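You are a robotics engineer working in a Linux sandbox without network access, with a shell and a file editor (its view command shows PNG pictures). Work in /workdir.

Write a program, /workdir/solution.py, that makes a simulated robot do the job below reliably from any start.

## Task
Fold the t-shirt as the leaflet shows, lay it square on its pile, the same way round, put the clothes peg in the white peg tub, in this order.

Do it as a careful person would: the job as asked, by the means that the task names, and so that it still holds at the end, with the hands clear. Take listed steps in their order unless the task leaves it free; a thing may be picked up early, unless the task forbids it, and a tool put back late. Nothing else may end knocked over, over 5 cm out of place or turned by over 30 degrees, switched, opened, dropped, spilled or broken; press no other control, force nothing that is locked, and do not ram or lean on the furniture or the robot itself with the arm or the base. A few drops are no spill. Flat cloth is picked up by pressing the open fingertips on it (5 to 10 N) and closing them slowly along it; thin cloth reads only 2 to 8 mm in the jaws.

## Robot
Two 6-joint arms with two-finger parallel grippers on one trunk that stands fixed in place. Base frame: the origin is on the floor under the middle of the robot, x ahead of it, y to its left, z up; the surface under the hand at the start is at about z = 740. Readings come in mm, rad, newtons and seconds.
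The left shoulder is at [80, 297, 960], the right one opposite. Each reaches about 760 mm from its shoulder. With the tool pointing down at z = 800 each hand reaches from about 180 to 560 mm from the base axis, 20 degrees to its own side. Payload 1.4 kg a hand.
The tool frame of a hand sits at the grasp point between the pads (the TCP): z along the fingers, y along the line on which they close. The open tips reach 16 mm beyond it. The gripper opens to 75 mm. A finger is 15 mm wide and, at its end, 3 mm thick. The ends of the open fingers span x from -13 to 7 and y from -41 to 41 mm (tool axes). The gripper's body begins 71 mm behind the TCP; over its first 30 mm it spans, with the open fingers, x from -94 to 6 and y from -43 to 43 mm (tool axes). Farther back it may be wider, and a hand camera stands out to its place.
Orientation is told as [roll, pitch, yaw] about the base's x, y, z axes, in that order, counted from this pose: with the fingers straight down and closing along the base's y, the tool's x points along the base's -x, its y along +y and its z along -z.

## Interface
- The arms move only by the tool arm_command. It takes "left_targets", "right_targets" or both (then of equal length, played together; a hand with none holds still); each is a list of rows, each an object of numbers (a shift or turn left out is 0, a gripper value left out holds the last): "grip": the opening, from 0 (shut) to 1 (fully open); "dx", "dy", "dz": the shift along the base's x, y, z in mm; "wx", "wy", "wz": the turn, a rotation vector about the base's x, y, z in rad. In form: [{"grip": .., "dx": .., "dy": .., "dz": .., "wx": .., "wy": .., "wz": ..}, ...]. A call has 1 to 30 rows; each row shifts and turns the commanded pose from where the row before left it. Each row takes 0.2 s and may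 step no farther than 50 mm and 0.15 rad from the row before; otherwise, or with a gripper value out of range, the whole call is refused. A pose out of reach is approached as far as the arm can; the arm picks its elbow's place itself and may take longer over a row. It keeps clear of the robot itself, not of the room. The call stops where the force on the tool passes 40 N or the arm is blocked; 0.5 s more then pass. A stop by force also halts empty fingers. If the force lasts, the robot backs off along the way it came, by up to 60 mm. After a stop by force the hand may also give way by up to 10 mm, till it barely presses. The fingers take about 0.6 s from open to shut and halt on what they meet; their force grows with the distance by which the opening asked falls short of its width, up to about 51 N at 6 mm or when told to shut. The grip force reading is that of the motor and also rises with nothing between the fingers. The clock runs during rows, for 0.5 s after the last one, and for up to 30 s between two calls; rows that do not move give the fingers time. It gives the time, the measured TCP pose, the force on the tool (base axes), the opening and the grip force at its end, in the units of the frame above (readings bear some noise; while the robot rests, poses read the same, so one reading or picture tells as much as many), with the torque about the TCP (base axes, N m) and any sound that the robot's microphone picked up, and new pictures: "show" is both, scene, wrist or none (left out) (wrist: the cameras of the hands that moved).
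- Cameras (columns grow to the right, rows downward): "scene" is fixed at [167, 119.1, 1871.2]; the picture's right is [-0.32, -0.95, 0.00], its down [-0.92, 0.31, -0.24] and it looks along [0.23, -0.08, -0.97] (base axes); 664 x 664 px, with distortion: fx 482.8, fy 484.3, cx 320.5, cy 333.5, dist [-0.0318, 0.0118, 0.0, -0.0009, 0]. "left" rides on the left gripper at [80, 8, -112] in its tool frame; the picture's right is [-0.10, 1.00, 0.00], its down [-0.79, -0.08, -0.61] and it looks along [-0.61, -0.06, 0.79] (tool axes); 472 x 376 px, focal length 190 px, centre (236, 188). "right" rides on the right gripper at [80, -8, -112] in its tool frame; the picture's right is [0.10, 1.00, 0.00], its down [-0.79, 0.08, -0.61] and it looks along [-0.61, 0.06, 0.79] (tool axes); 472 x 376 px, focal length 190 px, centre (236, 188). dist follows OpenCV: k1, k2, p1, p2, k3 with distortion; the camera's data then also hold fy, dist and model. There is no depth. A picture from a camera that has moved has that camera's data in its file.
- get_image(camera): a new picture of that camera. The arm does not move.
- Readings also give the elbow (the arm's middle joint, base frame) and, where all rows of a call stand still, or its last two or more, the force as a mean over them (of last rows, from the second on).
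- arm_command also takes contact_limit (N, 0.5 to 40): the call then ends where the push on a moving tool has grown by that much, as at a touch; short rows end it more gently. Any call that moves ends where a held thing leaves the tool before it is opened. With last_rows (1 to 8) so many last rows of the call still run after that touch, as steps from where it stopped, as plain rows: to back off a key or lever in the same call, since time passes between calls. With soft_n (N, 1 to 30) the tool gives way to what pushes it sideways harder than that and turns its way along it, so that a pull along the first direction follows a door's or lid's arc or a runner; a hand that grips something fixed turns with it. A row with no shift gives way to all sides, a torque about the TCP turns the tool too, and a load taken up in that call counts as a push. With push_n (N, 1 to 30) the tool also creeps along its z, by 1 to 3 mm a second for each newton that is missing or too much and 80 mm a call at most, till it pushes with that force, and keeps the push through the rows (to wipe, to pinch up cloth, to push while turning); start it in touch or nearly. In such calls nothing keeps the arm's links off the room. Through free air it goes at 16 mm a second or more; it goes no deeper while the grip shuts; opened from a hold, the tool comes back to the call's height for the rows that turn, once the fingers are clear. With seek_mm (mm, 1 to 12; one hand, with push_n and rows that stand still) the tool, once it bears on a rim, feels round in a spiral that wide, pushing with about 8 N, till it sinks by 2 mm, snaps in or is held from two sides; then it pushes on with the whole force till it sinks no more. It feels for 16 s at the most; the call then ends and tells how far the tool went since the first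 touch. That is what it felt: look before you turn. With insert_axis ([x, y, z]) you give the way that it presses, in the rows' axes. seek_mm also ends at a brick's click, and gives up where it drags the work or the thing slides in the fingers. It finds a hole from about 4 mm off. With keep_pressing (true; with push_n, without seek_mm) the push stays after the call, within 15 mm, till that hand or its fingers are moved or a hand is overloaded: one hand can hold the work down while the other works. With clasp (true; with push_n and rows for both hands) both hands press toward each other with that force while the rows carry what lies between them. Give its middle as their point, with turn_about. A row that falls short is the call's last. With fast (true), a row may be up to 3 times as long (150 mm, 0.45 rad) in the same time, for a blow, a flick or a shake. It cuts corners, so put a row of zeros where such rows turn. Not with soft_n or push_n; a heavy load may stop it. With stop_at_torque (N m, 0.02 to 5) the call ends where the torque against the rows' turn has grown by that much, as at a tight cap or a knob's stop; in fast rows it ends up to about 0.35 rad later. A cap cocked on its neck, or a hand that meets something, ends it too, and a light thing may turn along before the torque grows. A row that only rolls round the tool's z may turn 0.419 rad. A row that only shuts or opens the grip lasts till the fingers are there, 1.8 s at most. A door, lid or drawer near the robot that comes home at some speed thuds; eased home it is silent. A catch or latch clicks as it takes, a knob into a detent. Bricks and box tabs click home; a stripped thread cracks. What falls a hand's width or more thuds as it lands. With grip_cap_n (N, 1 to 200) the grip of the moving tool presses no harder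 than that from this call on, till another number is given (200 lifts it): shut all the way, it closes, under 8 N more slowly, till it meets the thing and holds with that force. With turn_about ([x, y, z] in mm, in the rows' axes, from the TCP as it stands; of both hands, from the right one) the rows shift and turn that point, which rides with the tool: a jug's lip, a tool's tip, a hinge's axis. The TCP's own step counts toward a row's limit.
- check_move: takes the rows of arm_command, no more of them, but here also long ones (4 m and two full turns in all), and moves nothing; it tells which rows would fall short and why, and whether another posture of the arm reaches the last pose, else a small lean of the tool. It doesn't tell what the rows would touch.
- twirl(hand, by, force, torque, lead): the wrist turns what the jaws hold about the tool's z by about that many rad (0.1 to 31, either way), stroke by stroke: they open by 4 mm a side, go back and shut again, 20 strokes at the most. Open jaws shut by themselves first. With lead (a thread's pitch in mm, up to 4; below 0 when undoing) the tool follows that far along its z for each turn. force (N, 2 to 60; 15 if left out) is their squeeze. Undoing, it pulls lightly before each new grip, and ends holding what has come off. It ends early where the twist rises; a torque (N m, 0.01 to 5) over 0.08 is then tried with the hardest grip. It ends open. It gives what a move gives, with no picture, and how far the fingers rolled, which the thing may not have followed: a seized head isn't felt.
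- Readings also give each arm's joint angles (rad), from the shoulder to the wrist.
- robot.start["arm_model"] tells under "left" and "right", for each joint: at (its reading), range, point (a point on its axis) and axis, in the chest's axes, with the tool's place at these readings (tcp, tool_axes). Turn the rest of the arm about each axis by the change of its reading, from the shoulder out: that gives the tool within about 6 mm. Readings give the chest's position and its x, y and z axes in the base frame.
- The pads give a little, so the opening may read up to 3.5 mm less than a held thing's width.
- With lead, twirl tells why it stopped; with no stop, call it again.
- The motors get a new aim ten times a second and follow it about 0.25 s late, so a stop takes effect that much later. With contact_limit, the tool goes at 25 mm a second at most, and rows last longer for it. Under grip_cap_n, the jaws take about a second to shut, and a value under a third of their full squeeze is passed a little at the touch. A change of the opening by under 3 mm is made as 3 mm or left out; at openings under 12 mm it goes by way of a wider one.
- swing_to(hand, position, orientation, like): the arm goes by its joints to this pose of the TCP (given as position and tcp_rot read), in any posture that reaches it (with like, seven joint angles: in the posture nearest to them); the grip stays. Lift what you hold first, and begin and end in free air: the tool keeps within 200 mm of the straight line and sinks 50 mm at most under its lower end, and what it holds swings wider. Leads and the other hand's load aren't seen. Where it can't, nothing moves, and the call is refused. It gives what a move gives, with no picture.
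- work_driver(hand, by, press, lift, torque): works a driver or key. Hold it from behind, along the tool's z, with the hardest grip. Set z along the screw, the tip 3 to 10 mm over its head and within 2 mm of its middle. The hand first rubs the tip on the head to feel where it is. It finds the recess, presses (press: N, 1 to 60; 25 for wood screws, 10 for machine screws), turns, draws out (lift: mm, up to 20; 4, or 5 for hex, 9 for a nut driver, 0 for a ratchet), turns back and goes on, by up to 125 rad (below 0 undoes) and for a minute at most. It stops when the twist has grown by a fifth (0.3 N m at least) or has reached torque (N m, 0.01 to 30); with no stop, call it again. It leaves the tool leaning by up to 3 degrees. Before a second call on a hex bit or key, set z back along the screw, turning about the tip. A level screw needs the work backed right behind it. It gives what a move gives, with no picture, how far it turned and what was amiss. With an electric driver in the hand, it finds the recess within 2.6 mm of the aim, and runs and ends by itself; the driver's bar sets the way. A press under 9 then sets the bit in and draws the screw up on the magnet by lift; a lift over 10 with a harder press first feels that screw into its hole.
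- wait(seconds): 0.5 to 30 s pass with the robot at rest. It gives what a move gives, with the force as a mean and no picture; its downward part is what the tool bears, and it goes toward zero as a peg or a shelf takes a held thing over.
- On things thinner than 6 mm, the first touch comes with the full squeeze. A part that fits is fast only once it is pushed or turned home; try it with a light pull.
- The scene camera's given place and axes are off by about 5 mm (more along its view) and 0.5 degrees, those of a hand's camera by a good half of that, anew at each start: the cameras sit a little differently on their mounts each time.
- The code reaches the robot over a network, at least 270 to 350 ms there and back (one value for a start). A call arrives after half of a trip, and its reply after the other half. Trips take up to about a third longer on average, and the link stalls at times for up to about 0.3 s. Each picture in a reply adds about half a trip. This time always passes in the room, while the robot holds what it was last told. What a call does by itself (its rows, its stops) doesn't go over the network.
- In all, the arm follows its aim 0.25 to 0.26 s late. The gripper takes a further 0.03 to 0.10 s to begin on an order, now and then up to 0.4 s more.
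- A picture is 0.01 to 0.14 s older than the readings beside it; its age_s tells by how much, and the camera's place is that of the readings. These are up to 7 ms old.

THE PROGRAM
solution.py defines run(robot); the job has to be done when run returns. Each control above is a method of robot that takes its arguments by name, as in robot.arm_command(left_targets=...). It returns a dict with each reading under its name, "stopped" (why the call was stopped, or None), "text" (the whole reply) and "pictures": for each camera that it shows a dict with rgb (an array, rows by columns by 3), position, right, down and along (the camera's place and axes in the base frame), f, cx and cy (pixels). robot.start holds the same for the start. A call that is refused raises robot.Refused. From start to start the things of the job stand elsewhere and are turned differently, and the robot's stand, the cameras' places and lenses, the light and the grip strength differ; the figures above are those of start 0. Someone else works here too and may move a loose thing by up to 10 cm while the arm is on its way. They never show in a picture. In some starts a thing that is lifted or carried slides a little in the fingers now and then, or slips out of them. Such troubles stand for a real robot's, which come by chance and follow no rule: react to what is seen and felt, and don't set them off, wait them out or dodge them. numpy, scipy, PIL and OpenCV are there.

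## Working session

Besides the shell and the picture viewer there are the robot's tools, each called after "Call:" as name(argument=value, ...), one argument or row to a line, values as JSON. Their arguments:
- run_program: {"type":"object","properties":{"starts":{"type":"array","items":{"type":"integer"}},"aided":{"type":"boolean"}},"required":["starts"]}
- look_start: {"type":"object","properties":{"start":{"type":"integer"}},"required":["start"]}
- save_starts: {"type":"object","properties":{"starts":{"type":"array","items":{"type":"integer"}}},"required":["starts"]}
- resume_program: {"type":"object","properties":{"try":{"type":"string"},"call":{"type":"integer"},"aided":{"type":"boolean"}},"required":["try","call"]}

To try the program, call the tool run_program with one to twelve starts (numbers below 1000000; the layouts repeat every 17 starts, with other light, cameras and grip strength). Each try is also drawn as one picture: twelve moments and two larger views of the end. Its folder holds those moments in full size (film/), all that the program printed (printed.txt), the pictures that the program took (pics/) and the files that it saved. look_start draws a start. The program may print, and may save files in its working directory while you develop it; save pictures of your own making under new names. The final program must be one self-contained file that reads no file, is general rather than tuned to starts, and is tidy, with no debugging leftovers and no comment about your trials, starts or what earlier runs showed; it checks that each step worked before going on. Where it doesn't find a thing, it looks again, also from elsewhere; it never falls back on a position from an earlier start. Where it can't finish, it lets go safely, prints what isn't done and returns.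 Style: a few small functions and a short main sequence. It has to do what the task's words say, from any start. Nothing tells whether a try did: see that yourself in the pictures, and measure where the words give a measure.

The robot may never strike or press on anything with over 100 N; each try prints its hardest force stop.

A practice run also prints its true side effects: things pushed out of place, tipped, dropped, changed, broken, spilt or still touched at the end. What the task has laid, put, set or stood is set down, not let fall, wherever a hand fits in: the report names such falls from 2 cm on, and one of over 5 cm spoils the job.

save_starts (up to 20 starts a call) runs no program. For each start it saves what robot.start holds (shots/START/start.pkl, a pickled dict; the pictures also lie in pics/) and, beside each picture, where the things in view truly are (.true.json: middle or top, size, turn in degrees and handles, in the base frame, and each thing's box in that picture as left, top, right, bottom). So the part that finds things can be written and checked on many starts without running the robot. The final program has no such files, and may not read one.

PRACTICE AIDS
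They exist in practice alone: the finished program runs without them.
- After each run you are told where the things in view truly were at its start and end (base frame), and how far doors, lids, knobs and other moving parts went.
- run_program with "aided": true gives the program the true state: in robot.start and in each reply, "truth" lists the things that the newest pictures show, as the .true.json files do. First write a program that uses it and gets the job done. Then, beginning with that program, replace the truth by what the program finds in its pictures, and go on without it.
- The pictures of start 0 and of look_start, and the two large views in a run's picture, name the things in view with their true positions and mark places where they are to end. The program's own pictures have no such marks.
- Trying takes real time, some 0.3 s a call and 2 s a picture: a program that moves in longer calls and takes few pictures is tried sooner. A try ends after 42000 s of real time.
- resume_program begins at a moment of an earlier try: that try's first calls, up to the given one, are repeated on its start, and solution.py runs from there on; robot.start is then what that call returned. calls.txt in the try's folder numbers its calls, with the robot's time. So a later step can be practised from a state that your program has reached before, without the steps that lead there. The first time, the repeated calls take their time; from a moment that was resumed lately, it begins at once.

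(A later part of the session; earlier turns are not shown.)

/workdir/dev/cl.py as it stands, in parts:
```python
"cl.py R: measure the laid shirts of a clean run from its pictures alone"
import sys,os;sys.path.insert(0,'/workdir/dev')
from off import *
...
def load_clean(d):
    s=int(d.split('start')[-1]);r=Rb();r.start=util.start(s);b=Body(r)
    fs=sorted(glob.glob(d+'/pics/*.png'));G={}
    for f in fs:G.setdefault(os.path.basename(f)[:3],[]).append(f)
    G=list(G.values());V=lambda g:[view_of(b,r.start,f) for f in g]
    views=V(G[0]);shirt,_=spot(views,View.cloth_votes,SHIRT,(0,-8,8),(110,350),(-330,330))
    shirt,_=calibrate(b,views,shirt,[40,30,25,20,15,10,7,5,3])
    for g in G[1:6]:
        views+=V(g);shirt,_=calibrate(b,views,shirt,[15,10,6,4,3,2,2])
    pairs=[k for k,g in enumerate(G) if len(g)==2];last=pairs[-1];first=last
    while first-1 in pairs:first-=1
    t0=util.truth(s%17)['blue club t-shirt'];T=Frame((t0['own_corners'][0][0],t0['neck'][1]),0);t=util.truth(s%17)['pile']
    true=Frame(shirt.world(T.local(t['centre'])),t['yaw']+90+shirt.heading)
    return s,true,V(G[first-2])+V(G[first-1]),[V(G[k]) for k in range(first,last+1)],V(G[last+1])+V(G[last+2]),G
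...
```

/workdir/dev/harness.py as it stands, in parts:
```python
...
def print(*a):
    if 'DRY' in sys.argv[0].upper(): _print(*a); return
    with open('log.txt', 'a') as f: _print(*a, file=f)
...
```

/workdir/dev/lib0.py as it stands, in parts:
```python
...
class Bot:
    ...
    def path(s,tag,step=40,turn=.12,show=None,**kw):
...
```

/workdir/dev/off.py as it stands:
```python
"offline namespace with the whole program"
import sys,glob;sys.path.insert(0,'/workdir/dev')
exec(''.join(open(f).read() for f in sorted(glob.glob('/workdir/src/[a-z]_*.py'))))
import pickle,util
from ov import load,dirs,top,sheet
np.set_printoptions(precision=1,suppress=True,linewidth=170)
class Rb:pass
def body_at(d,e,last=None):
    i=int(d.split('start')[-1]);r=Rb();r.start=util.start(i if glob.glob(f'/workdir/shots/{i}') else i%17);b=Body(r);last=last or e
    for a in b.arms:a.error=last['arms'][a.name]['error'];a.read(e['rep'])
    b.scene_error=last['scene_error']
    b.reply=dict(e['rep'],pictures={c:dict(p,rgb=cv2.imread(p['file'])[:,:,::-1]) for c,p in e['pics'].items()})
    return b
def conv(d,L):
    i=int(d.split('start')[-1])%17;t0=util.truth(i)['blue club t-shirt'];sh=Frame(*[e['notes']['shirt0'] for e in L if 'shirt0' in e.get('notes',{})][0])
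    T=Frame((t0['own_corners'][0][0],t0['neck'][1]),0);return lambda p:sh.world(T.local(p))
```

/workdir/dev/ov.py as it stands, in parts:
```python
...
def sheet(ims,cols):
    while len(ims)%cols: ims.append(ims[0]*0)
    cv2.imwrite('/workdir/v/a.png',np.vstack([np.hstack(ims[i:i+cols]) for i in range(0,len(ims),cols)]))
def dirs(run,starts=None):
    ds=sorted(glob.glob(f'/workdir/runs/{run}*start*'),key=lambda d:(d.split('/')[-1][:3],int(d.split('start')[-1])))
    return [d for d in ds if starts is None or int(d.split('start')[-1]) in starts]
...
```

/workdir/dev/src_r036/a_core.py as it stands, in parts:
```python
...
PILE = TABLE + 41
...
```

View /workdir/v/a.png

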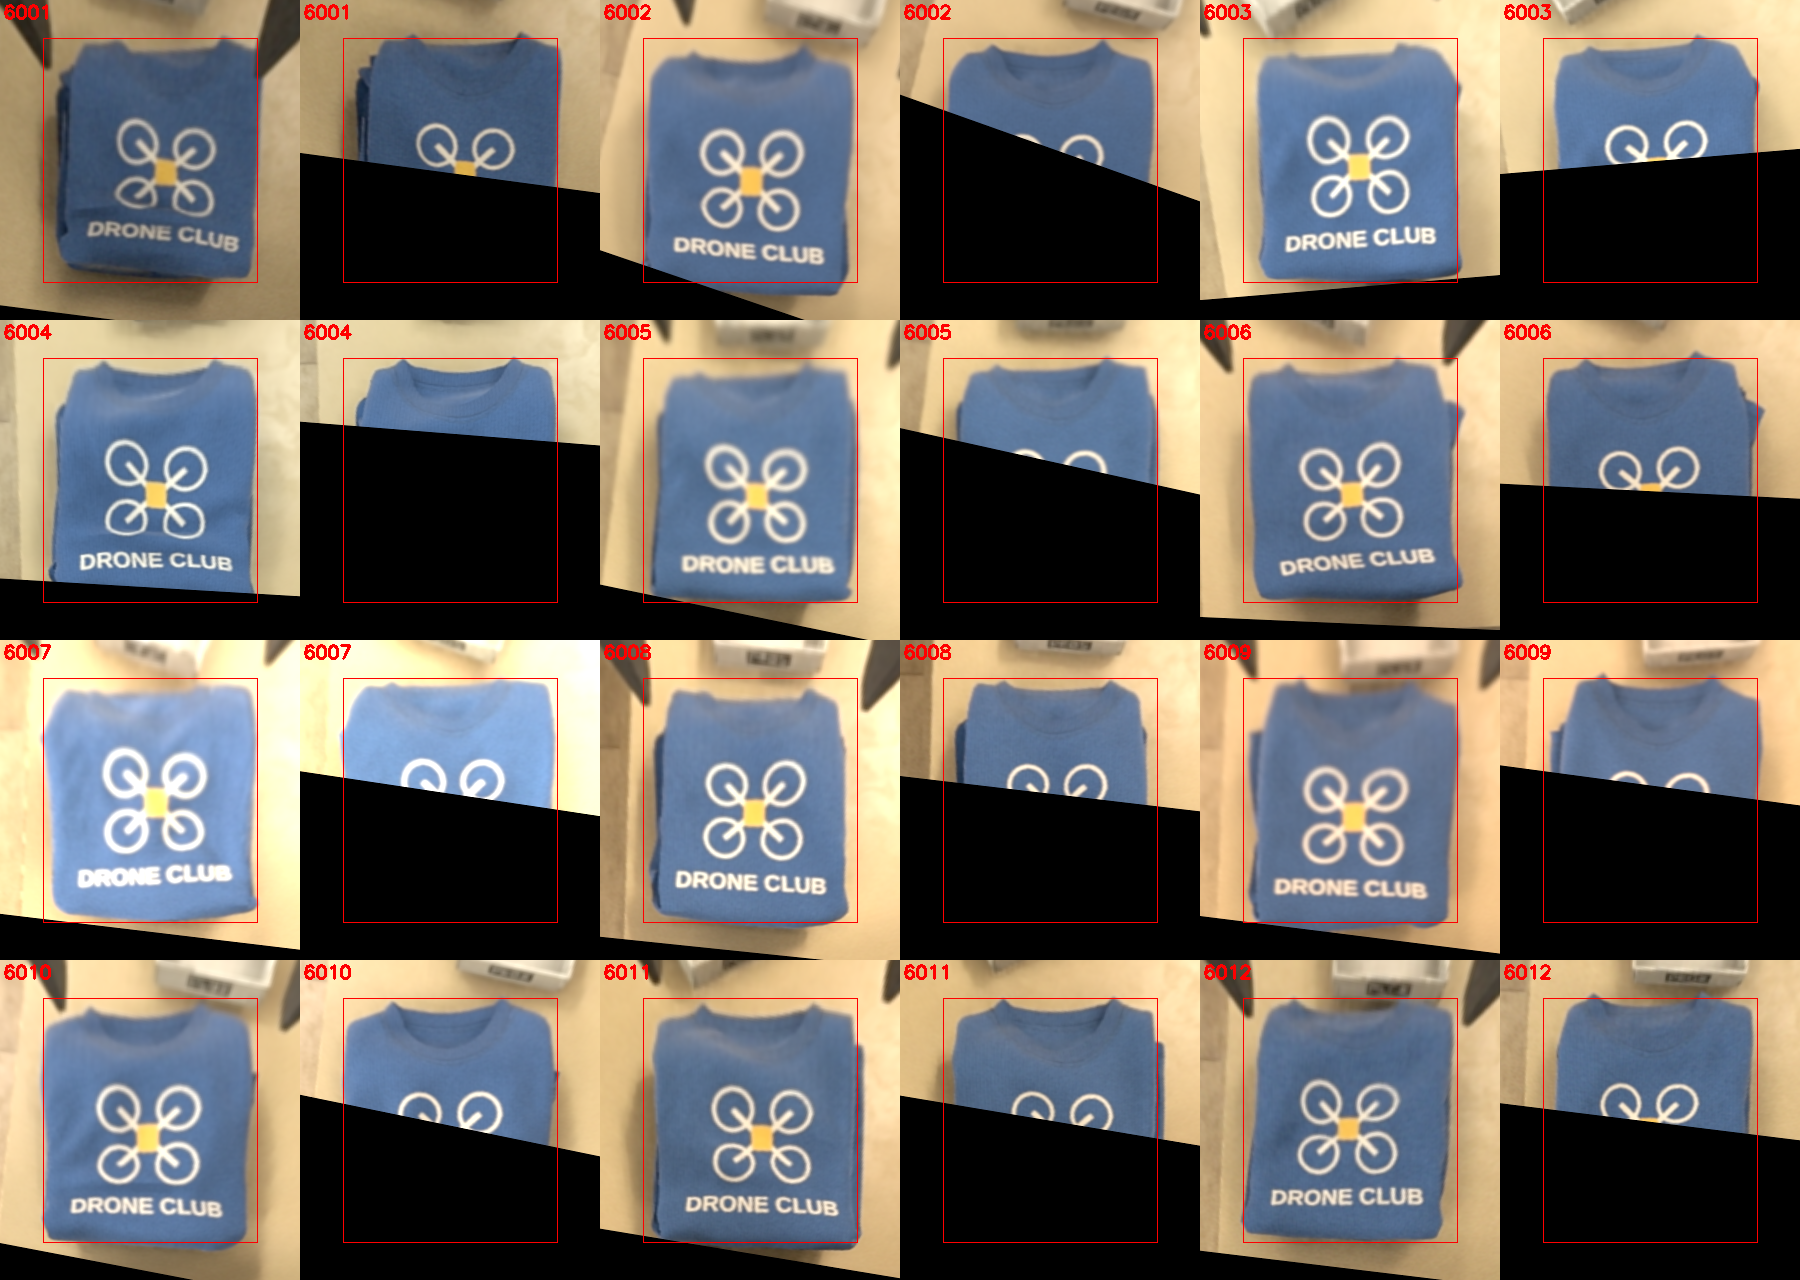

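```bash
cd /workdir; cat > dev/cz.py <<'E'
import sys;sys.path.insert(0,'/workdir/dev')
from cl import *
ims=[]
for d in dirs(sys.argv[1],eval(sys.argv[2])):
    s,pile,before,lays,after,G=load_clean(d)
    for v,z in ((before[0],PILE-5),(after[0],PILE+12),(after[1],PILE+12)):
        im=top(v,pile,(-140,140),(-140,140),1.6,z)
        for w in(-125,-100,100,125):
            for u in range(-130,131,10):cv2.circle(im,(int((140-w)*1.6),int((140-u)*1.6)),1,(0,0,255),-1)
        cv2.putText(im,str(s),(3,18),0,.6,(0,0,255),2);ims.append(im)
sheet(ims,3)
E
python dev/cz.py 036 "(6001,6006,6011)" 2>&1 | grep -v "WARN\|Warn\|nanm"
python - <<'E'
import numpy as np
P={6001:((339,411,2),(334,404),(459,402),(442,452),(439,384)),6002:((363,326,14),(350,325),(475,354),(436,382),(436,298)),6003:((323,381,-10),(319,375),(444,366),(397,399),(402,333)),
6004:((375,496,-2),(361,494),(488,486),(450,515),(453,446)),6005:((363,389,7),(354,386),(481,403),(451,424),(457,353)),6006:((316,416,-3),(307,419),(437,423),(416,447),(401,359)),
6007:((309,500,2),(307,503),(433,511),(391,587),(402,465)),6008:((374,308,1),(367,306),(498,302),(459,321),(443,281)),6009:((383,349,2),(372,347),(505,349),(461,382),(462,290)),
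6010:((369,339,6),(356,340),(483,353),(446,411),(436,279)),6011:((319,402,4),(308,398),(436,404),(400,447),(399,358)),6012:((378,400,2),(374,403),(502,408),(468,433),(476,356))}
for s,((x,y,h),*ps) in P.items():
    c,n=np.cos(np.radians(h)),np.sin(np.radians(h));print(s,'middle, neck, hem corners:',[np.round((np.array(p)-(x,y))@[[c,-n],[n,c]]).astype(int).tolist() for p in ps])
E
```

```text
6001 middle, neck, hem corners: [[-5, -7], [120, -13], [104, 37], [99, -30]]
6002 middle, neck, hem corners: [[-13, 2], [115, 0], [84, 37], [64, -45]]
6003 middle, neck, hem corners: [[-3, -7], [122, 6], [70, 31], [86, -34]]
6004 middle, neck, hem corners: [[-14, -2], [113, -6], [74, 22], [80, -47]]
6005 middle, neck, hem corners: [[-9, -2], [119, 0], [92, 24], [89, -47]]
6006 middle, neck, hem corners: [[-9, 3], [120, 13], [98, 36], [88, -52]]
6007 middle, neck, hem corners: [[-2, 3], [124, 7], [85, 84], [92, -38]]
6008 middle, neck, hem corners: [[-7, -2], [124, -8], [85, 12], [69, -28]]
6009 middle, neck, hem corners: [[-11, -2], [122, -4], [79, 30], [77, -62]]
6010 middle, neck, hem corners: [[-13, 2], [115, 2], [84, 64], [60, -67]]
6011 middle, neck, hem corners: [[-11, -3], [117, -6], [84, 39], [77, -49]]
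6012 middle, neck, hem corners: [[-4, 3], [124, 4], [91, 30], [96, -47]]
```

View /workdir/v/a.png

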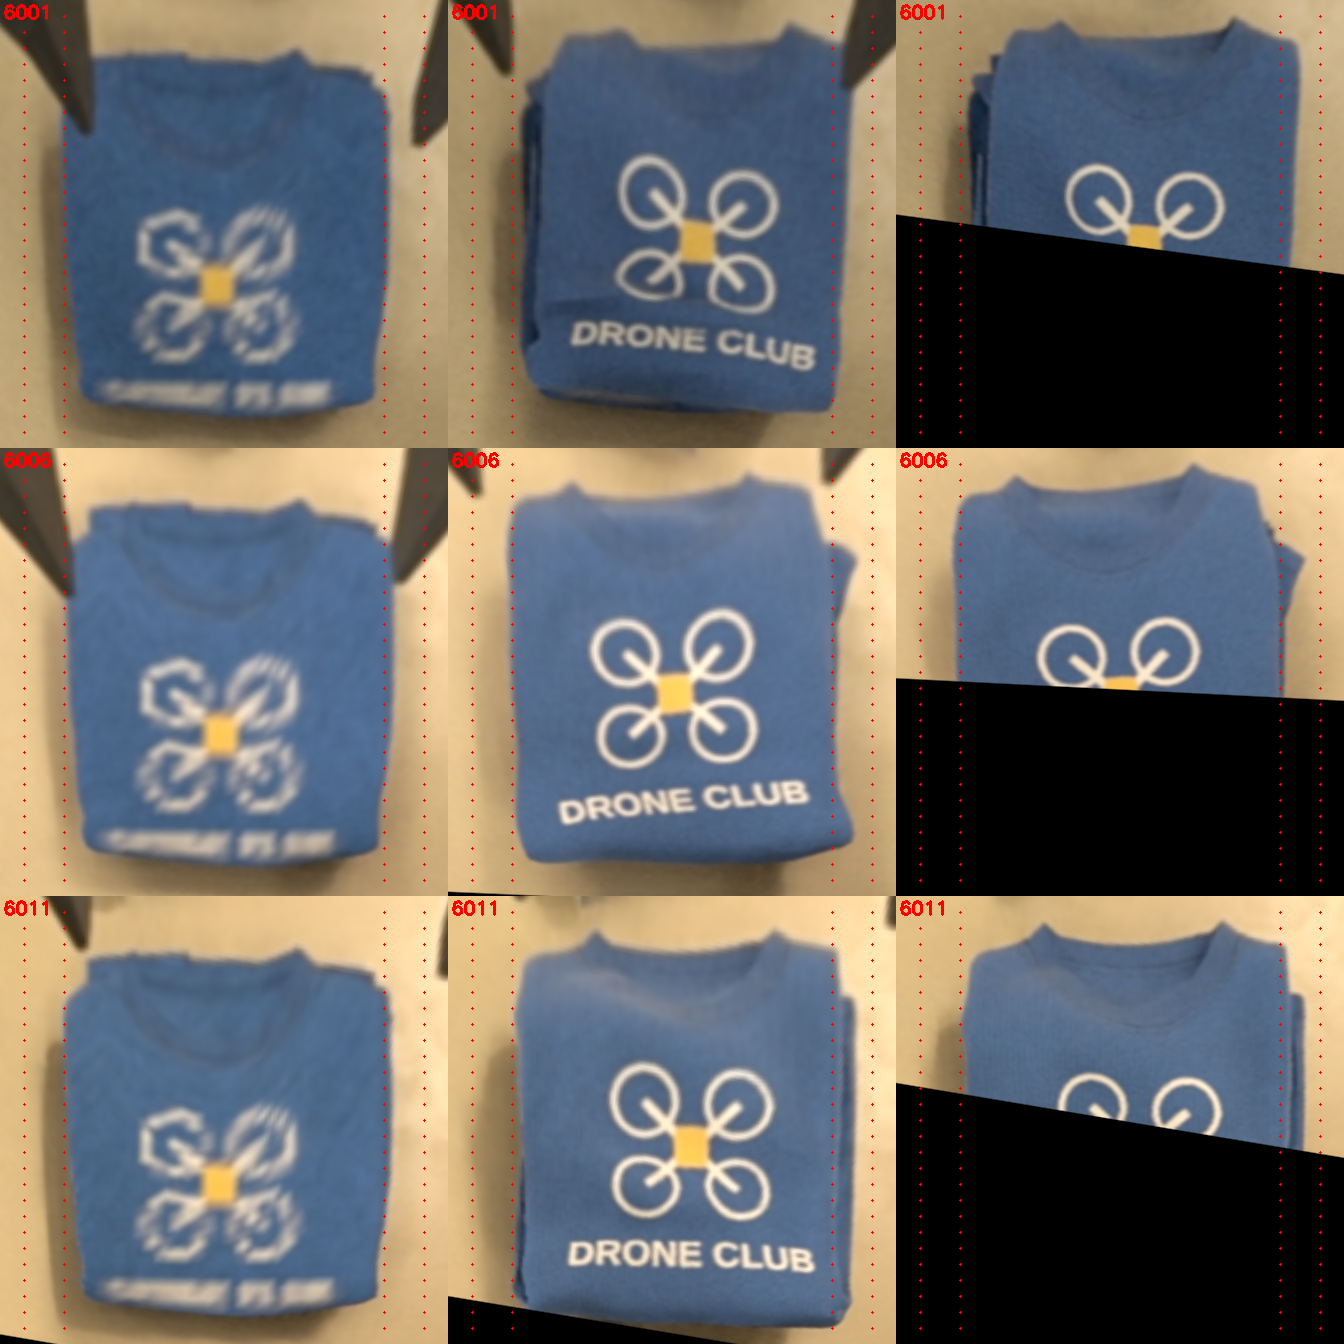

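```bash
cd /workdir; python - <<'E'
import cv2,numpy as np,glob
rows=[('6005',['135_right','141_left','144_left','150_left','152_right','154_right','160_right','169_right','175_left','188_left']),
      ('6011',['127_left','128_left','130_left','132_right','133_right','134_right','135_right','159_left','160_left','173_left']),
      ('6012',['124_left','126_right','127_right','129_right','130_right','131_right','132_right','139_right','154_left','158_left'])]
ims=[]
for s,ns in rows:
    for n in ns:
        f=f'runs/036_start{s}/pics/{n}.png'
        im=cv2.imread(f) if glob.glob(f) else cv2.imread(f'runs/036_start{s}/pics/143_left.png')
        im=cv2.resize(im,(330,263));cv2.putText(im,s+' '+n,(3,16),0,.5,(0,0,255),2);ims.append(im)
cv2.imwrite('v/b.png',np.vstack([np.hstack(ims[i:i+5]) for i in range(0,30,5)]))
E
paste <(sed -n 44,70p runs/036_start6010/calls.txt) <(sed -n 44,70p runs/036_start6012/calls.txt); grep -il "stop" runs/036_*/calls.txt runs/036_*/printed.txt; ls runs/036_start6010/pics/*.png | sed 's/.*\///;s/.png//' | tr '\n' ' '
```

```text
44 132.2 s arm_command	44 131.2 s arm_command
45 133.8 s arm_command	45 132.9 s arm_command
46 138.3 s arm_command	46 137.4 s arm_command
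47 141.3 s arm_command	47 140.7 s arm_command
48 144.2 s arm_command	48 143.8 s arm_command
49 147.1 s arm_command	49 146.7 s arm_command
50 151.8 s arm_command	50 151.5 s arm_command
51 153.4 s arm_command	51 153.4 s arm_command
52 155.5 s arm_command	52 155.5 s arm_command
53 157.1 s arm_command	53 157.1 s arm_command
54 159.4 s arm_command	54 159.4 s arm_command
55 161.1 s arm_command	55 162.3 s arm_command
56 163.1 s arm_command	56 163.7 s arm_command
57 165.1 s arm_command	57 168.0 s arm_command
58 166.6 s arm_command	58 171.4 s arm_command
59 169.0 s arm_command	59 174.3 s arm_command
60 170.4 s arm_command	60 179.2 s arm_command
61 172.4 s arm_command	61 181.9 s arm_command
62 174.1 s arm_command	62 185.7 s arm_command
63 176.3 s arm_command	63 188.6 s arm_command
64 179.4 s arm_command	64 190.6 s arm_command
65 180.8 s arm_command	65 192.2 s arm_command
66 185.2 s arm_command	66 194.2 s arm_command
67 188.5 s arm_command	67 200.9 s arm_command
68 191.4 s arm_command	68 205.7 s arm_command
69 196.2 s arm_command	69 208.1 s arm_command
70 198.9 s arm_command	70 211.9 s arm_command
000_left 000_right 000_scene 001_left 001_right 002_left 002_right 004_left 004_right 005_left 005_right 007_left 007_right 020_left 031_left 031_right 033_left 033_right 046_right 057_left 057_right 059_left 059_right 060_left 060_right 067_left 067_right 069_left 069_right 070_left 070_right 091_left 091_right 095_left 095_right 096_left 096_right 105_left 105_right 106_left 106_right 108_left 110_left 111_left 125_left 125_right 131_left 132_left 133_left 135_left 137_right 138_right 139_right 146_right 152_left 153_left 154_left 161_left 165_left 
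```

View /workdir/v/b.png

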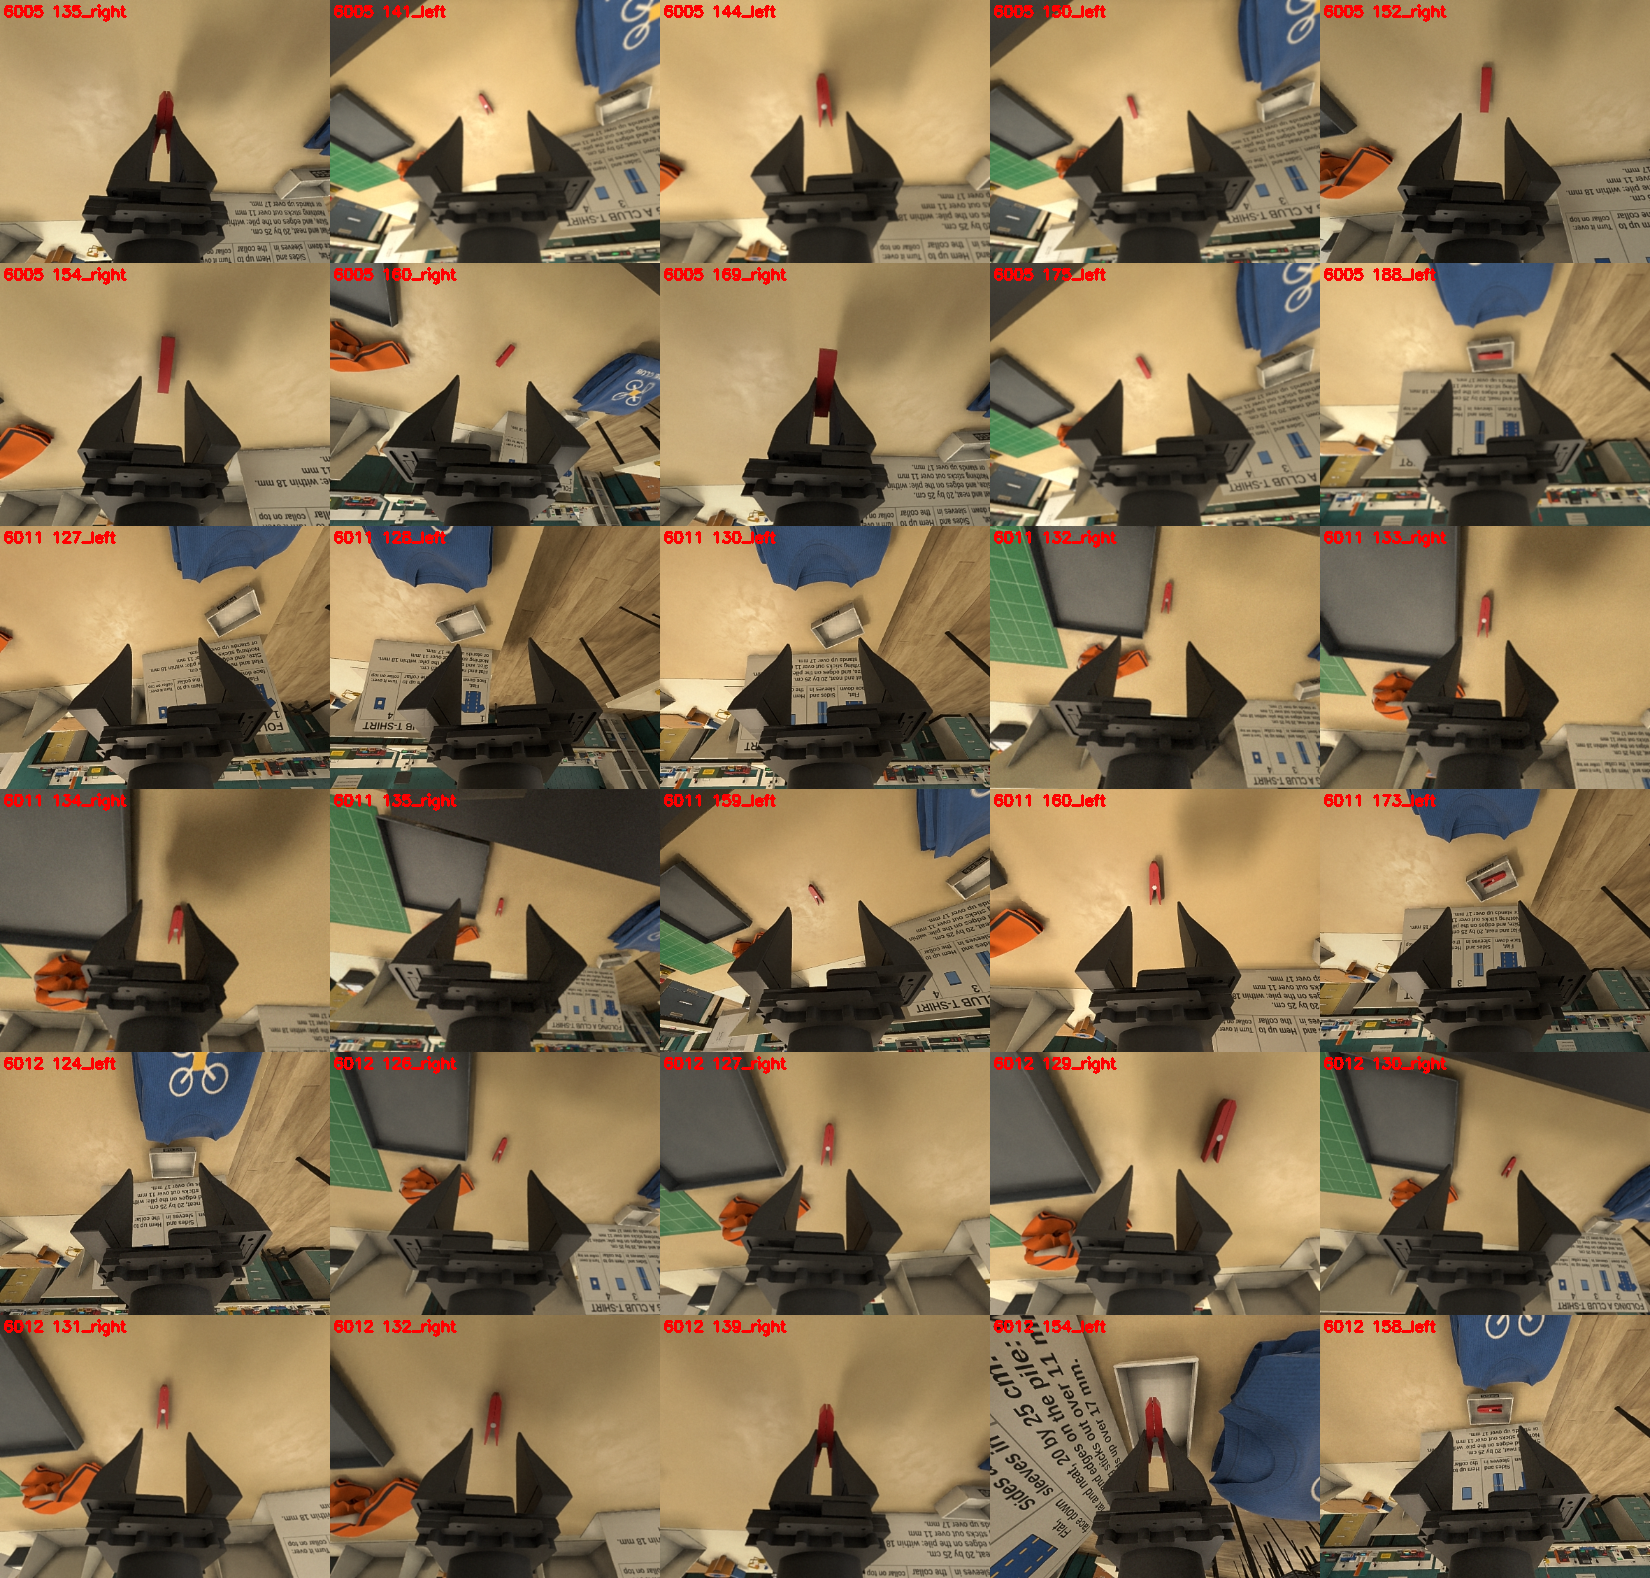

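View /workdir/runs/036_start6010/film.png

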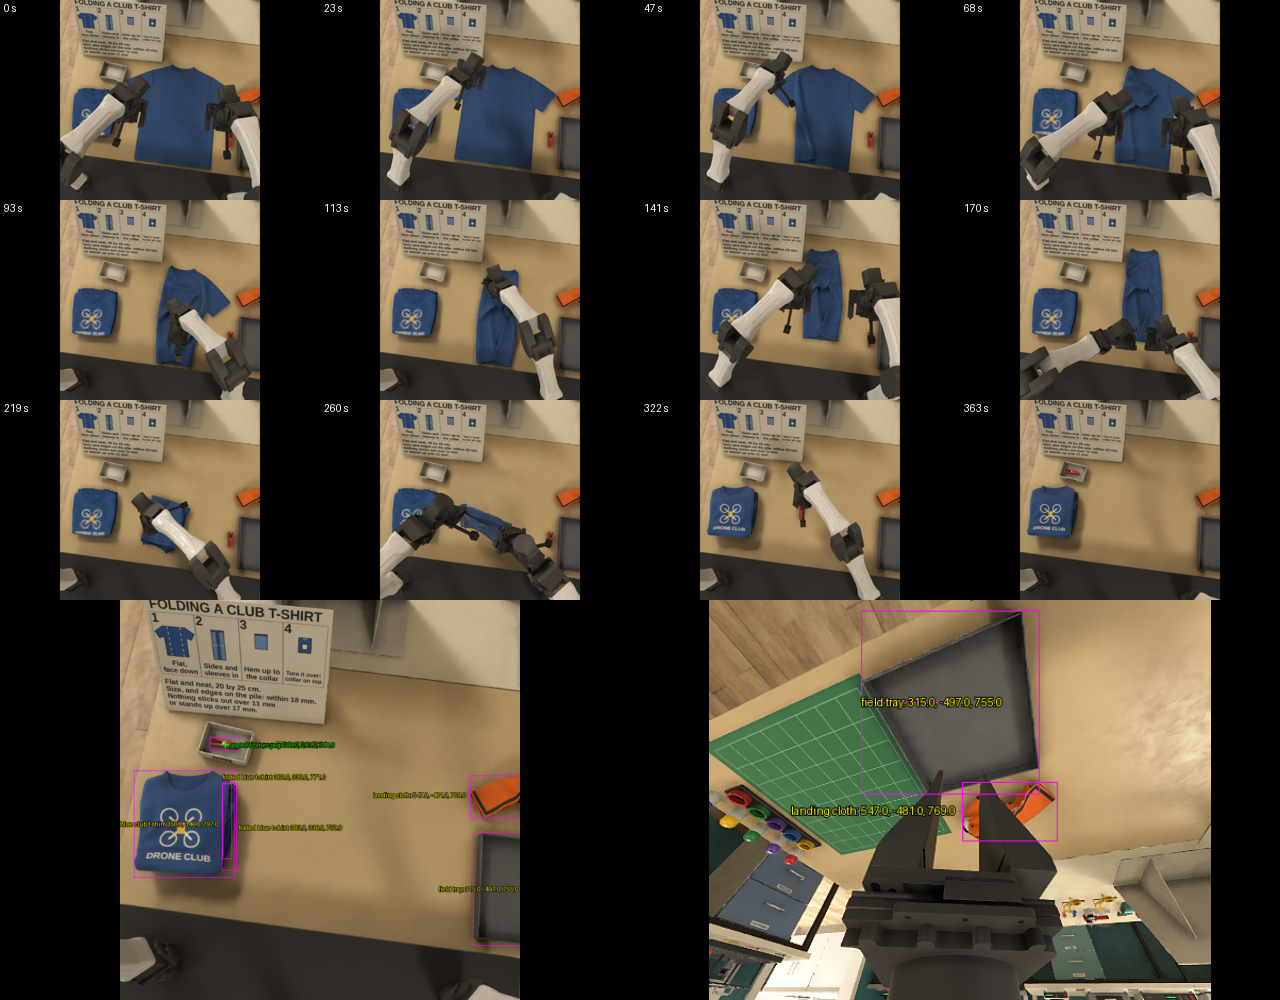

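Call:
run_program(
  starts=[6013,6014,6015,6016,6017],
)

```text
start 6013: the program ran to its end; ended at 380 s after 134 calls; force stops 0; side effects: none; picture: runs/038_start6013/film.png
truly, at the start (base frame, mm): blue club t-shirt middle [434.0, -120.0, 742.0], its own corners (two of the hem, then the upper outer ends) [[174.0, -302.0, 742.0], [174.0, 62.0, 743.0], [561.0, 155.0, 743.0], [561.0, -395.0, 743.0]], the middle of its top edge [658.0, -120.0, 742.0], 100% lying open; clothes peg middle [305.0, -345.0, 748.0], turned 8.0 degrees; white peg tub top [605.0, 261.0, 744.0], turned -87.0 degrees; folded blue t-shirt middle [360.0, 295.0, 771.0], turned -82.0 degrees; folded blue t-shirt middle [373.0, 295.0, 750.0], turned -84.0 degrees; peg tub middle [605.0, 261.0, 756.0], turned -87.0 degrees; field tray middle [315.0, -547.0, 755.0], turned -90.0 degrees; landing cloth middle [547.0, -531.0, 769.0], its own corners [[525.0, -513.0, 767.0], [570.0, -633.0, 745.0], [479.0, -430.0, 766.0], [564.0, -472.0, 740.0]], 16% lying open
truly, at the end (base frame, mm): blue club t-shirt middle [350.0, 299.0, 796.0], its own corners (two of the hem, then the upper outer ends) [[443.0, 350.0, 789.0], [430.0, 272.0, 796.0], [441.0, 303.0, 802.0], [400.0, 269.0, 802.0]], the middle of its top edge [476.0, 330.0, 780.0], 28% lying open; clothes peg middle [594.0, 264.0, 752.0], turned -87.0 degrees; white peg tub top [604.0, 261.0, 744.0], turned -87.0 degrees; field tray middle [315.0, -547.0, 755.0], turned -90.0 degrees; folded blue t-shirt middle [360.0, 295.0, 771.0], turned -82.0 degrees; folded blue t-shirt middle [373.0, 295.0, 750.0], turned -84.0 degrees; landing cloth middle [547.0, -531.0, 769.0], its own corners [[525.0, -513.0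, 767.0], [570.0, -633.0, 745.0], [479.0, -430.0, 766.0], [564.0, -472.0, 740.0]], 16% lying open

start 6014: the program ran to its end; ended at 390 s after 126 calls; force stops 0; side effects: none; picture: runs/038_start6014/film.png
truly, at the start (base frame, mm): blue club t-shirt middle [434.0, 30.0, 742.0], its own corners (two of the hem, then the upper outer ends) [[174.0, -152.0, 742.0], [174.0, 212.0, 743.0], [561.0, 305.0, 743.0], [561.0, -245.0, 743.0]], the middle of its top edge [658.0, 30.0, 742.0], 100% lying open; clothes peg middle [290.0, -190.0, 748.0], turned -1.0 degrees; white peg tub top [593.0, 421.0, 744.0], turned -88.0 degrees; folded blue t-shirt middle [378.0, 459.0, 771.0], turned -92.0 degrees; folded blue t-shirt middle [387.0, 449.0, 750.0], turned -94.0 degrees; peg tub middle [593.0, 421.0, 756.0], turned -88.0 degrees; field tray middle [315.0, -397.0, 755.0], turned -90.0 degrees
truly, at the end (base frame, mm): blue club t-shirt middle [364.0, 458.0, 795.0], its own corners (two of the hem, then the upper outer ends) [[451.0, 504.0, 784.0], [438.0, 386.0, 793.0], [425.0, 501.0, 805.0], [412.0, 423.0, 788.0]], the middle of its top edge [498.0, 447.0, 783.0], 28% lying open; clothes peg middle [598.0, 420.0, 752.0], turned 88.0 degrees; white peg tub top [593.0, 421.0, 744.0], turned -88.0 degrees; folded blue t-shirt middle [378.0, 459.0, 771.0], turned -92.0 degrees; field tray middle [315.0, -397.0, 755.0], turned -90.0 degrees; folded blue t-shirt middle [387.0, 449.0, 750.0], turned -94.0 degrees; landing cloth middle [547.0, -381.0, 769.0], its own corners [[525.0, -363.0, 767.0], [570.0, -483.0, 745.0], [479.0, -280.0, 766.0], [564.0, -322.0, 740.0]], 16% lying open; peg tub middle [593.0, 421.0, 756.0], turned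 -88.0 degrees

start 6015: the program ran to its end; ended at 370 s after 129 calls; force stops 0; side effects: none; picture: runs/038_start6015/film.png
truly, at the start (base frame, mm): blue club t-shirt middle [434.0, 80.0, 742.0], its own corners (two of the hem, then the upper outer ends) [[174.0, -102.0, 742.0], [174.0, 262.0, 743.0], [561.0, 355.0, 743.0], [561.0, -195.0, 743.0]], the middle of its top edge [658.0, 80.0, 742.0], 100% lying open; clothes peg middle [327.0, -169.0, 748.0], turned 9.0 degrees; white peg tub top [560.0, 517.0, 744.0], turned -87.0 degrees; folded blue t-shirt middle [333.0, 454.0, 771.0], turned -81.0 degrees; folded blue t-shirt middle [347.0, 455.0, 750.0], turned -84.0 degrees; field tray middle [315.0, -347.0, 755.0], turned -90.0 degrees; peg tub middle [560.0, 517.0, 756.0], turned -87.0 degrees; landing cloth middle [547.0, -331.0, 769.0], its own corners [[525.0, -313.0, 767.0], [570.0, -433.0, 745.0], [479.0, -230.0, 766.0], [564.0, -272.0, 740.0]], 16% lying open
truly, at the end (base frame, mm): blue club t-shirt middle [326.0, 457.0, 795.0], its own corners (two of the hem, then the upper outer ends) [[402.0, 493.0, 800.0], [419.0, 431.0, 785.0], [396.0, 493.0, 803.0], [382.0, 438.0, 795.0]], the middle of its top edge [447.0, 497.0, 781.0], 29% lying open; clothes peg middle [558.0, 515.0, 752.0], turned 93.0 degrees; white peg tub top [560.0, 518.0, 744.0], turned -87.0 degrees; folded blue t-shirt middle [333.0, 454.0, 771.0], turned -81.0 degrees; folded blue t-shirt middle [347.0, 455.0, 750.0], turned -84.0 degrees; field tray middle [315.0, -347.0, 755.0], turned -90.0 degrees; landing cloth middle [547.0, -331.0, 769.0], its own corners [[525.0, -313.0, 767.0], [570.0, -433.0, 745.0], [479.0, -230.0, 766.0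], [564.0, -272.0, 740.0]], 16% lying open; peg tub middle [560.0, 518.0, 756.0], turned -87.0 degrees

start 6016: the program ran to its end; ended at 364 s after 126 calls; force stops 0; side effects: none; picture: runs/038_start6016/film.png
truly, at the start (base frame, mm): blue club t-shirt middle [434.0, 30.0, 742.0], its own corners (two of the hem, then the upper outer ends) [[174.0, -152.0, 742.0], [174.0, 212.0, 743.0], [561.0, 305.0, 743.0], [561.0, -245.0, 743.0]], the middle of its top edge [658.0, 30.0, 742.0], 100% lying open; clothes peg middle [316.0, -231.0, 748.0], turned -27.0 degrees; white peg tub top [544.0, 477.0, 744.0], turned -80.0 degrees; folded blue t-shirt middle [316.0, 404.0, 771.0], turned -97.0 degrees; folded blue t-shirt middle [325.0, 390.0, 750.0], turned -99.0 degrees; peg tub middle [544.0, 477.0, 756.0], turned -80.0 degrees; field tray middle [315.0, -397.0, 755.0], turned -90.0 degrees; leaflet middle [753.0, 385.0, 873.0], turned -89.0 degrees
truly, at the end (base frame, mm): blue club t-shirt middle [306.0, 399.0, 796.0], its own corners (two of the hem, then the upper outer ends) [[422.0, 455.0, 787.0], [386.0, 342.0, 792.0], [364.0, 409.0, 804.0], [345.0, 374.0, 790.0]], the middle of its top edge [430.0, 375.0, 783.0], 28% lying open; clothes peg middle [549.0, 482.0, 752.0], turned 102.0 degrees; white peg tub top [542.0, 477.0, 744.0], turned -80.0 degrees; folded blue t-shirt middle [325.0, 390.0, 750.0], turned -99.0 degrees; field tray middle [315.0, -397.0, 755.0], turned -90.0 degrees; peg tub middle [542.0, 477.0, 756.0], turned -80.0 degrees; landing cloth middle [547.0, -381.0, 769.0], its own corners [[525.0, -363.0, 767.0], [570.0, -483.0, 745.0], [479.0, -280.0, 766.0], [564.0, -322.0, 740.0]], 16% lying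 open

start 6017: the program ran to its end; ended at 356 s after 128 calls; force stops 0; side effects: none; picture: runs/038_start6017/film.png
truly, at the start (base frame, mm): blue club t-shirt middle [434.0, -70.0, 742.0], its own corners (two of the hem, then the upper outer ends) [[174.0, -252.0, 742.0], [174.0, 112.0, 743.0], [561.0, 205.0, 743.0], [561.0, -345.0, 743.0]], the middle of its top edge [658.0, -70.0, 742.0], 100% lying open; clothes peg middle [341.0, -282.0, 748.0], turned 16.0 degrees; white peg tub top [587.0, 331.0, 744.0], turned -78.0 degrees; field tray middle [315.0, -497.0, 755.0], turned -90.0 degrees; folded blue t-shirt middle [359.0, 338.0, 771.0], turned -83.0 degrees; folded blue t-shirt middle [373.0, 336.0, 750.0], turned -85.0 degrees; landing cloth middle [547.0, -481.0, 769.0], its own corners [[525.0, -463.0, 767.0], [570.0, -583.0, 745.0], [479.0, -380.0, 766.0], [564.0, -422.0, 740.0]], 16% lying open; peg tub middle [587.0, 331.0, 756.0], turned -78.0 degrees
truly, at the end (base frame, mm): blue club t-shirt middle [343.0, 333.0, 795.0], its own corners (two of the hem, then the upper outer ends) [[431.0, 405.0, 790.0], [415.0, 313.0, 799.0], [398.0, 386.0, 810.0], [377.0, 271.0, 802.0]], the middle of its top edge [469.0, 339.0, 783.0], 28% lying open; clothes peg middle [579.0, 329.0, 752.0], turned -79.0 degrees; white peg tub top [587.0, 331.0, 744.0], turned -78.0 degrees; field tray middle [315.0, -497.0, 755.0], turned -90.0 degrees; folded blue t-shirt middle [373.0, 336.0, 750.0], turned -85.0 degrees; landing cloth middle [547.0, -481.0, 769.0], its own corners [[525.0, -463.0, 767.0], [570.0, -583.0, 745.0], [479.0, -380.0, 766.0], [564.0, -422.0, 740.0]], 16% lying open; peg tub middle [587.0, 331.0,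 756.0], turned -78.0 degrees
```

```bash
cd /workdir; ls runs | tail -12; for d in runs/038_*; do echo "$d: [$(cat $d/printed.txt | head -3)] $(ls $d/pics/*.png | sed 's/.*\///;s/.png//;s/_left/l/;s/_right/r/' | awk -F'[lr_]' '$1+0>=15' | tr '\n' ' ')"; done
sed -i 's/r.start=util.start(s);/r.start=util.start(s);/' dev/cl.py
python - <<'E'
import numpy as np
P={6013:((360,295,8),(350,299),(476,330),(443,350),(430,272)),6014:((378,459,-2),(364,458),(498,447),(451,504),(438,386)),6015:((333,454,9),(326,457),(447,497),(402,493),(419,431)),
6016:((316,404,-7),(306,399),(430,375),(422,455),(386,342)),6017:((359,338,7),(343,333),(469,339),(431,405),(415,313))}
for s,((x,y,h),*ps) in P.items():
    c,n=np.cos(np.radians(h)),np.sin(np.radians(h));print(s,'middle, neck, hem corners:',[np.round((np.array(p)-(x,y))@[[c,-n],[n,c]]).astype(int).tolist() for p in ps])
E
```

```text
036_start6006
036_start6007
036_start6008
036_start6009
036_start6010
036_start6011
036_start6012
038_start6013
038_start6014
038_start6015
038_start6016
038_start6017
runs/038_start6013: [] 020l 034l 034r 036l 036r 049r 060l 060r 062l 062r 063l 063r 071l 071r 073l 073r 074l 074r 093l 093r 097l 097r 099l 099r 107l 107r 109l 109r 111l 112l 113l 126l 126r 130l 130r 136l 137l 138l 139l 142r 143r 144r 151r 157l 158l 159l 166l 170l 
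runs/038_start6014: [] 020l 031l 031r 033l 033r 046r 058l 058r 060l 060r 061l 061r 068l 068r 070l 070r 071l 071r 081l 081r 085l 085r 086l 086r 097l 097r 098l 098r 101l 102l 103l 117l 117r 121l 121r 128l 129l 130l 132l 134r 135r 136r 143r 149l 150l 151l 158l 162l 
runs/038_start6015: [] 020l 034l 034r 036l 036r 049r 060l 060r 061l 061r 063l 063r 072l 072r 073l 073r 074l 074r 085l 085r 089l 089r 090l 090r 103l 103r 104l 104r 106l 108l 109l 123l 123r 130l 132l 133l 134l 136r 137r 139r 145r 151l 152l 153l 160l 165l 
runs/038_start6016: [] 020l 031l 031r 033l 033r 046r 057l 057r 059l 059r 060l 060r 067l 067r 069l 069r 070l 070r 080l 080r 084l 084r 085l 085r 096l 096r 097l 097r 100l 101l 102l 116l 116r 120l 120r 127l 128l 129l 130l 132r 134r 135r 142r 147l 148l 150l 156l 161l 
runs/038_start6017: [] 021l 032l 032r 034l 034r 047r 058l 058r 060l 060r 061l 061r 069l 069r 071l 071r 072l 072r 090l 090r 094l 094r 095l 095r 104l 104r 106l 106r 108l 109l 110l 122l 122r 128l 130l 131l 132l 134r 135r 137r 143r 149l 150l 151l 158l 163l 
6013 middle, neck, hem corners: [[-9, 5], [120, 19], [90, 43], [66, -33]]
6014 middle, neck, hem corners: [[-14, -1], [120, -8], [71, 48], [63, -71]]
6015 middle, neck, hem corners: [[-6, 4], [119, 25], [74, 28], [81, -36]]
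6016 middle, neck, hem corners: [[-9, -6], [117, -15], [99, 64], [77, -53]]
6017 middle, neck, hem corners: [[-16, -3], [109, -12], [80, 58], [53, -32]]
```

Call:
save_starts(
  starts=[6013,6014,6015,6016,6017],
)

```text
shots/6013: start.pkl, pics/000_scene.true.json, pics/000_right.true.json, pics/000_left.true.json
shots/6014: start.pkl, pics/000_scene.true.json, pics/000_right.true.json, pics/000_left.true.json
shots/6015: start.pkl, pics/000_scene.true.json, pics/000_right.true.json, pics/000_left.true.json
shots/6016: start.pkl, pics/000_scene.true.json, pics/000_right.true.json, pics/000_left.true.json
shots/6017: start.pkl, pics/000_scene.true.json, pics/000_right.true.json, pics/000_left.true.json
```

```bash
cd /workdir; python dev/cl.py 038 2>&1 | grep -v "WARN\|Warn\|nanm"; python dev/cz.py 038 "(6013,6015,6017)" 2>&1 | grep -v "WARN\|Warn\|nanm"; cp v/a.png v/c.png; python dev/cz.py 038 "(6014,6016)" 2>&1 | grep -v "WARN\|Warn\|nanm"
```

```text
6013 lays 2 pile sides [99. 98.] | laid median [106.  91.] max [110.  93.] out [4. 2.] at [  60 -105] | ends [108. 132.] offs [ 2. 17.  6.]
6014 lays 2 pile sides [ 97. 103.] | laid median [ 95. 106.] max [ 98. 121.] out [ 2. 14.] at [30 45] | ends [112.  nan] offs [  3. -13.  -2.]
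6015 lays 1 pile sides [ 95. 108.] | laid median [104. 108.] max [113. 109.] out [9. 1.] at [ 60 -30] | ends [115. 123.] offs [ 6. 13.  8.]
6016 lays 2 pile sides [ 95. 105.] | laid median [ 94. 111.] max [101. 113.] out [6. 2.] at [  45 -105] | ends [111. 116.] offs [  4. -22.  -4.]
6017 lays 1 pile sides [ 96. 102.] | laid median [100. 101.] max [113. 104.] out [13.  3.] at [45 30] | ends [101. 136.] offs [ -6. -11.  -2.]
```

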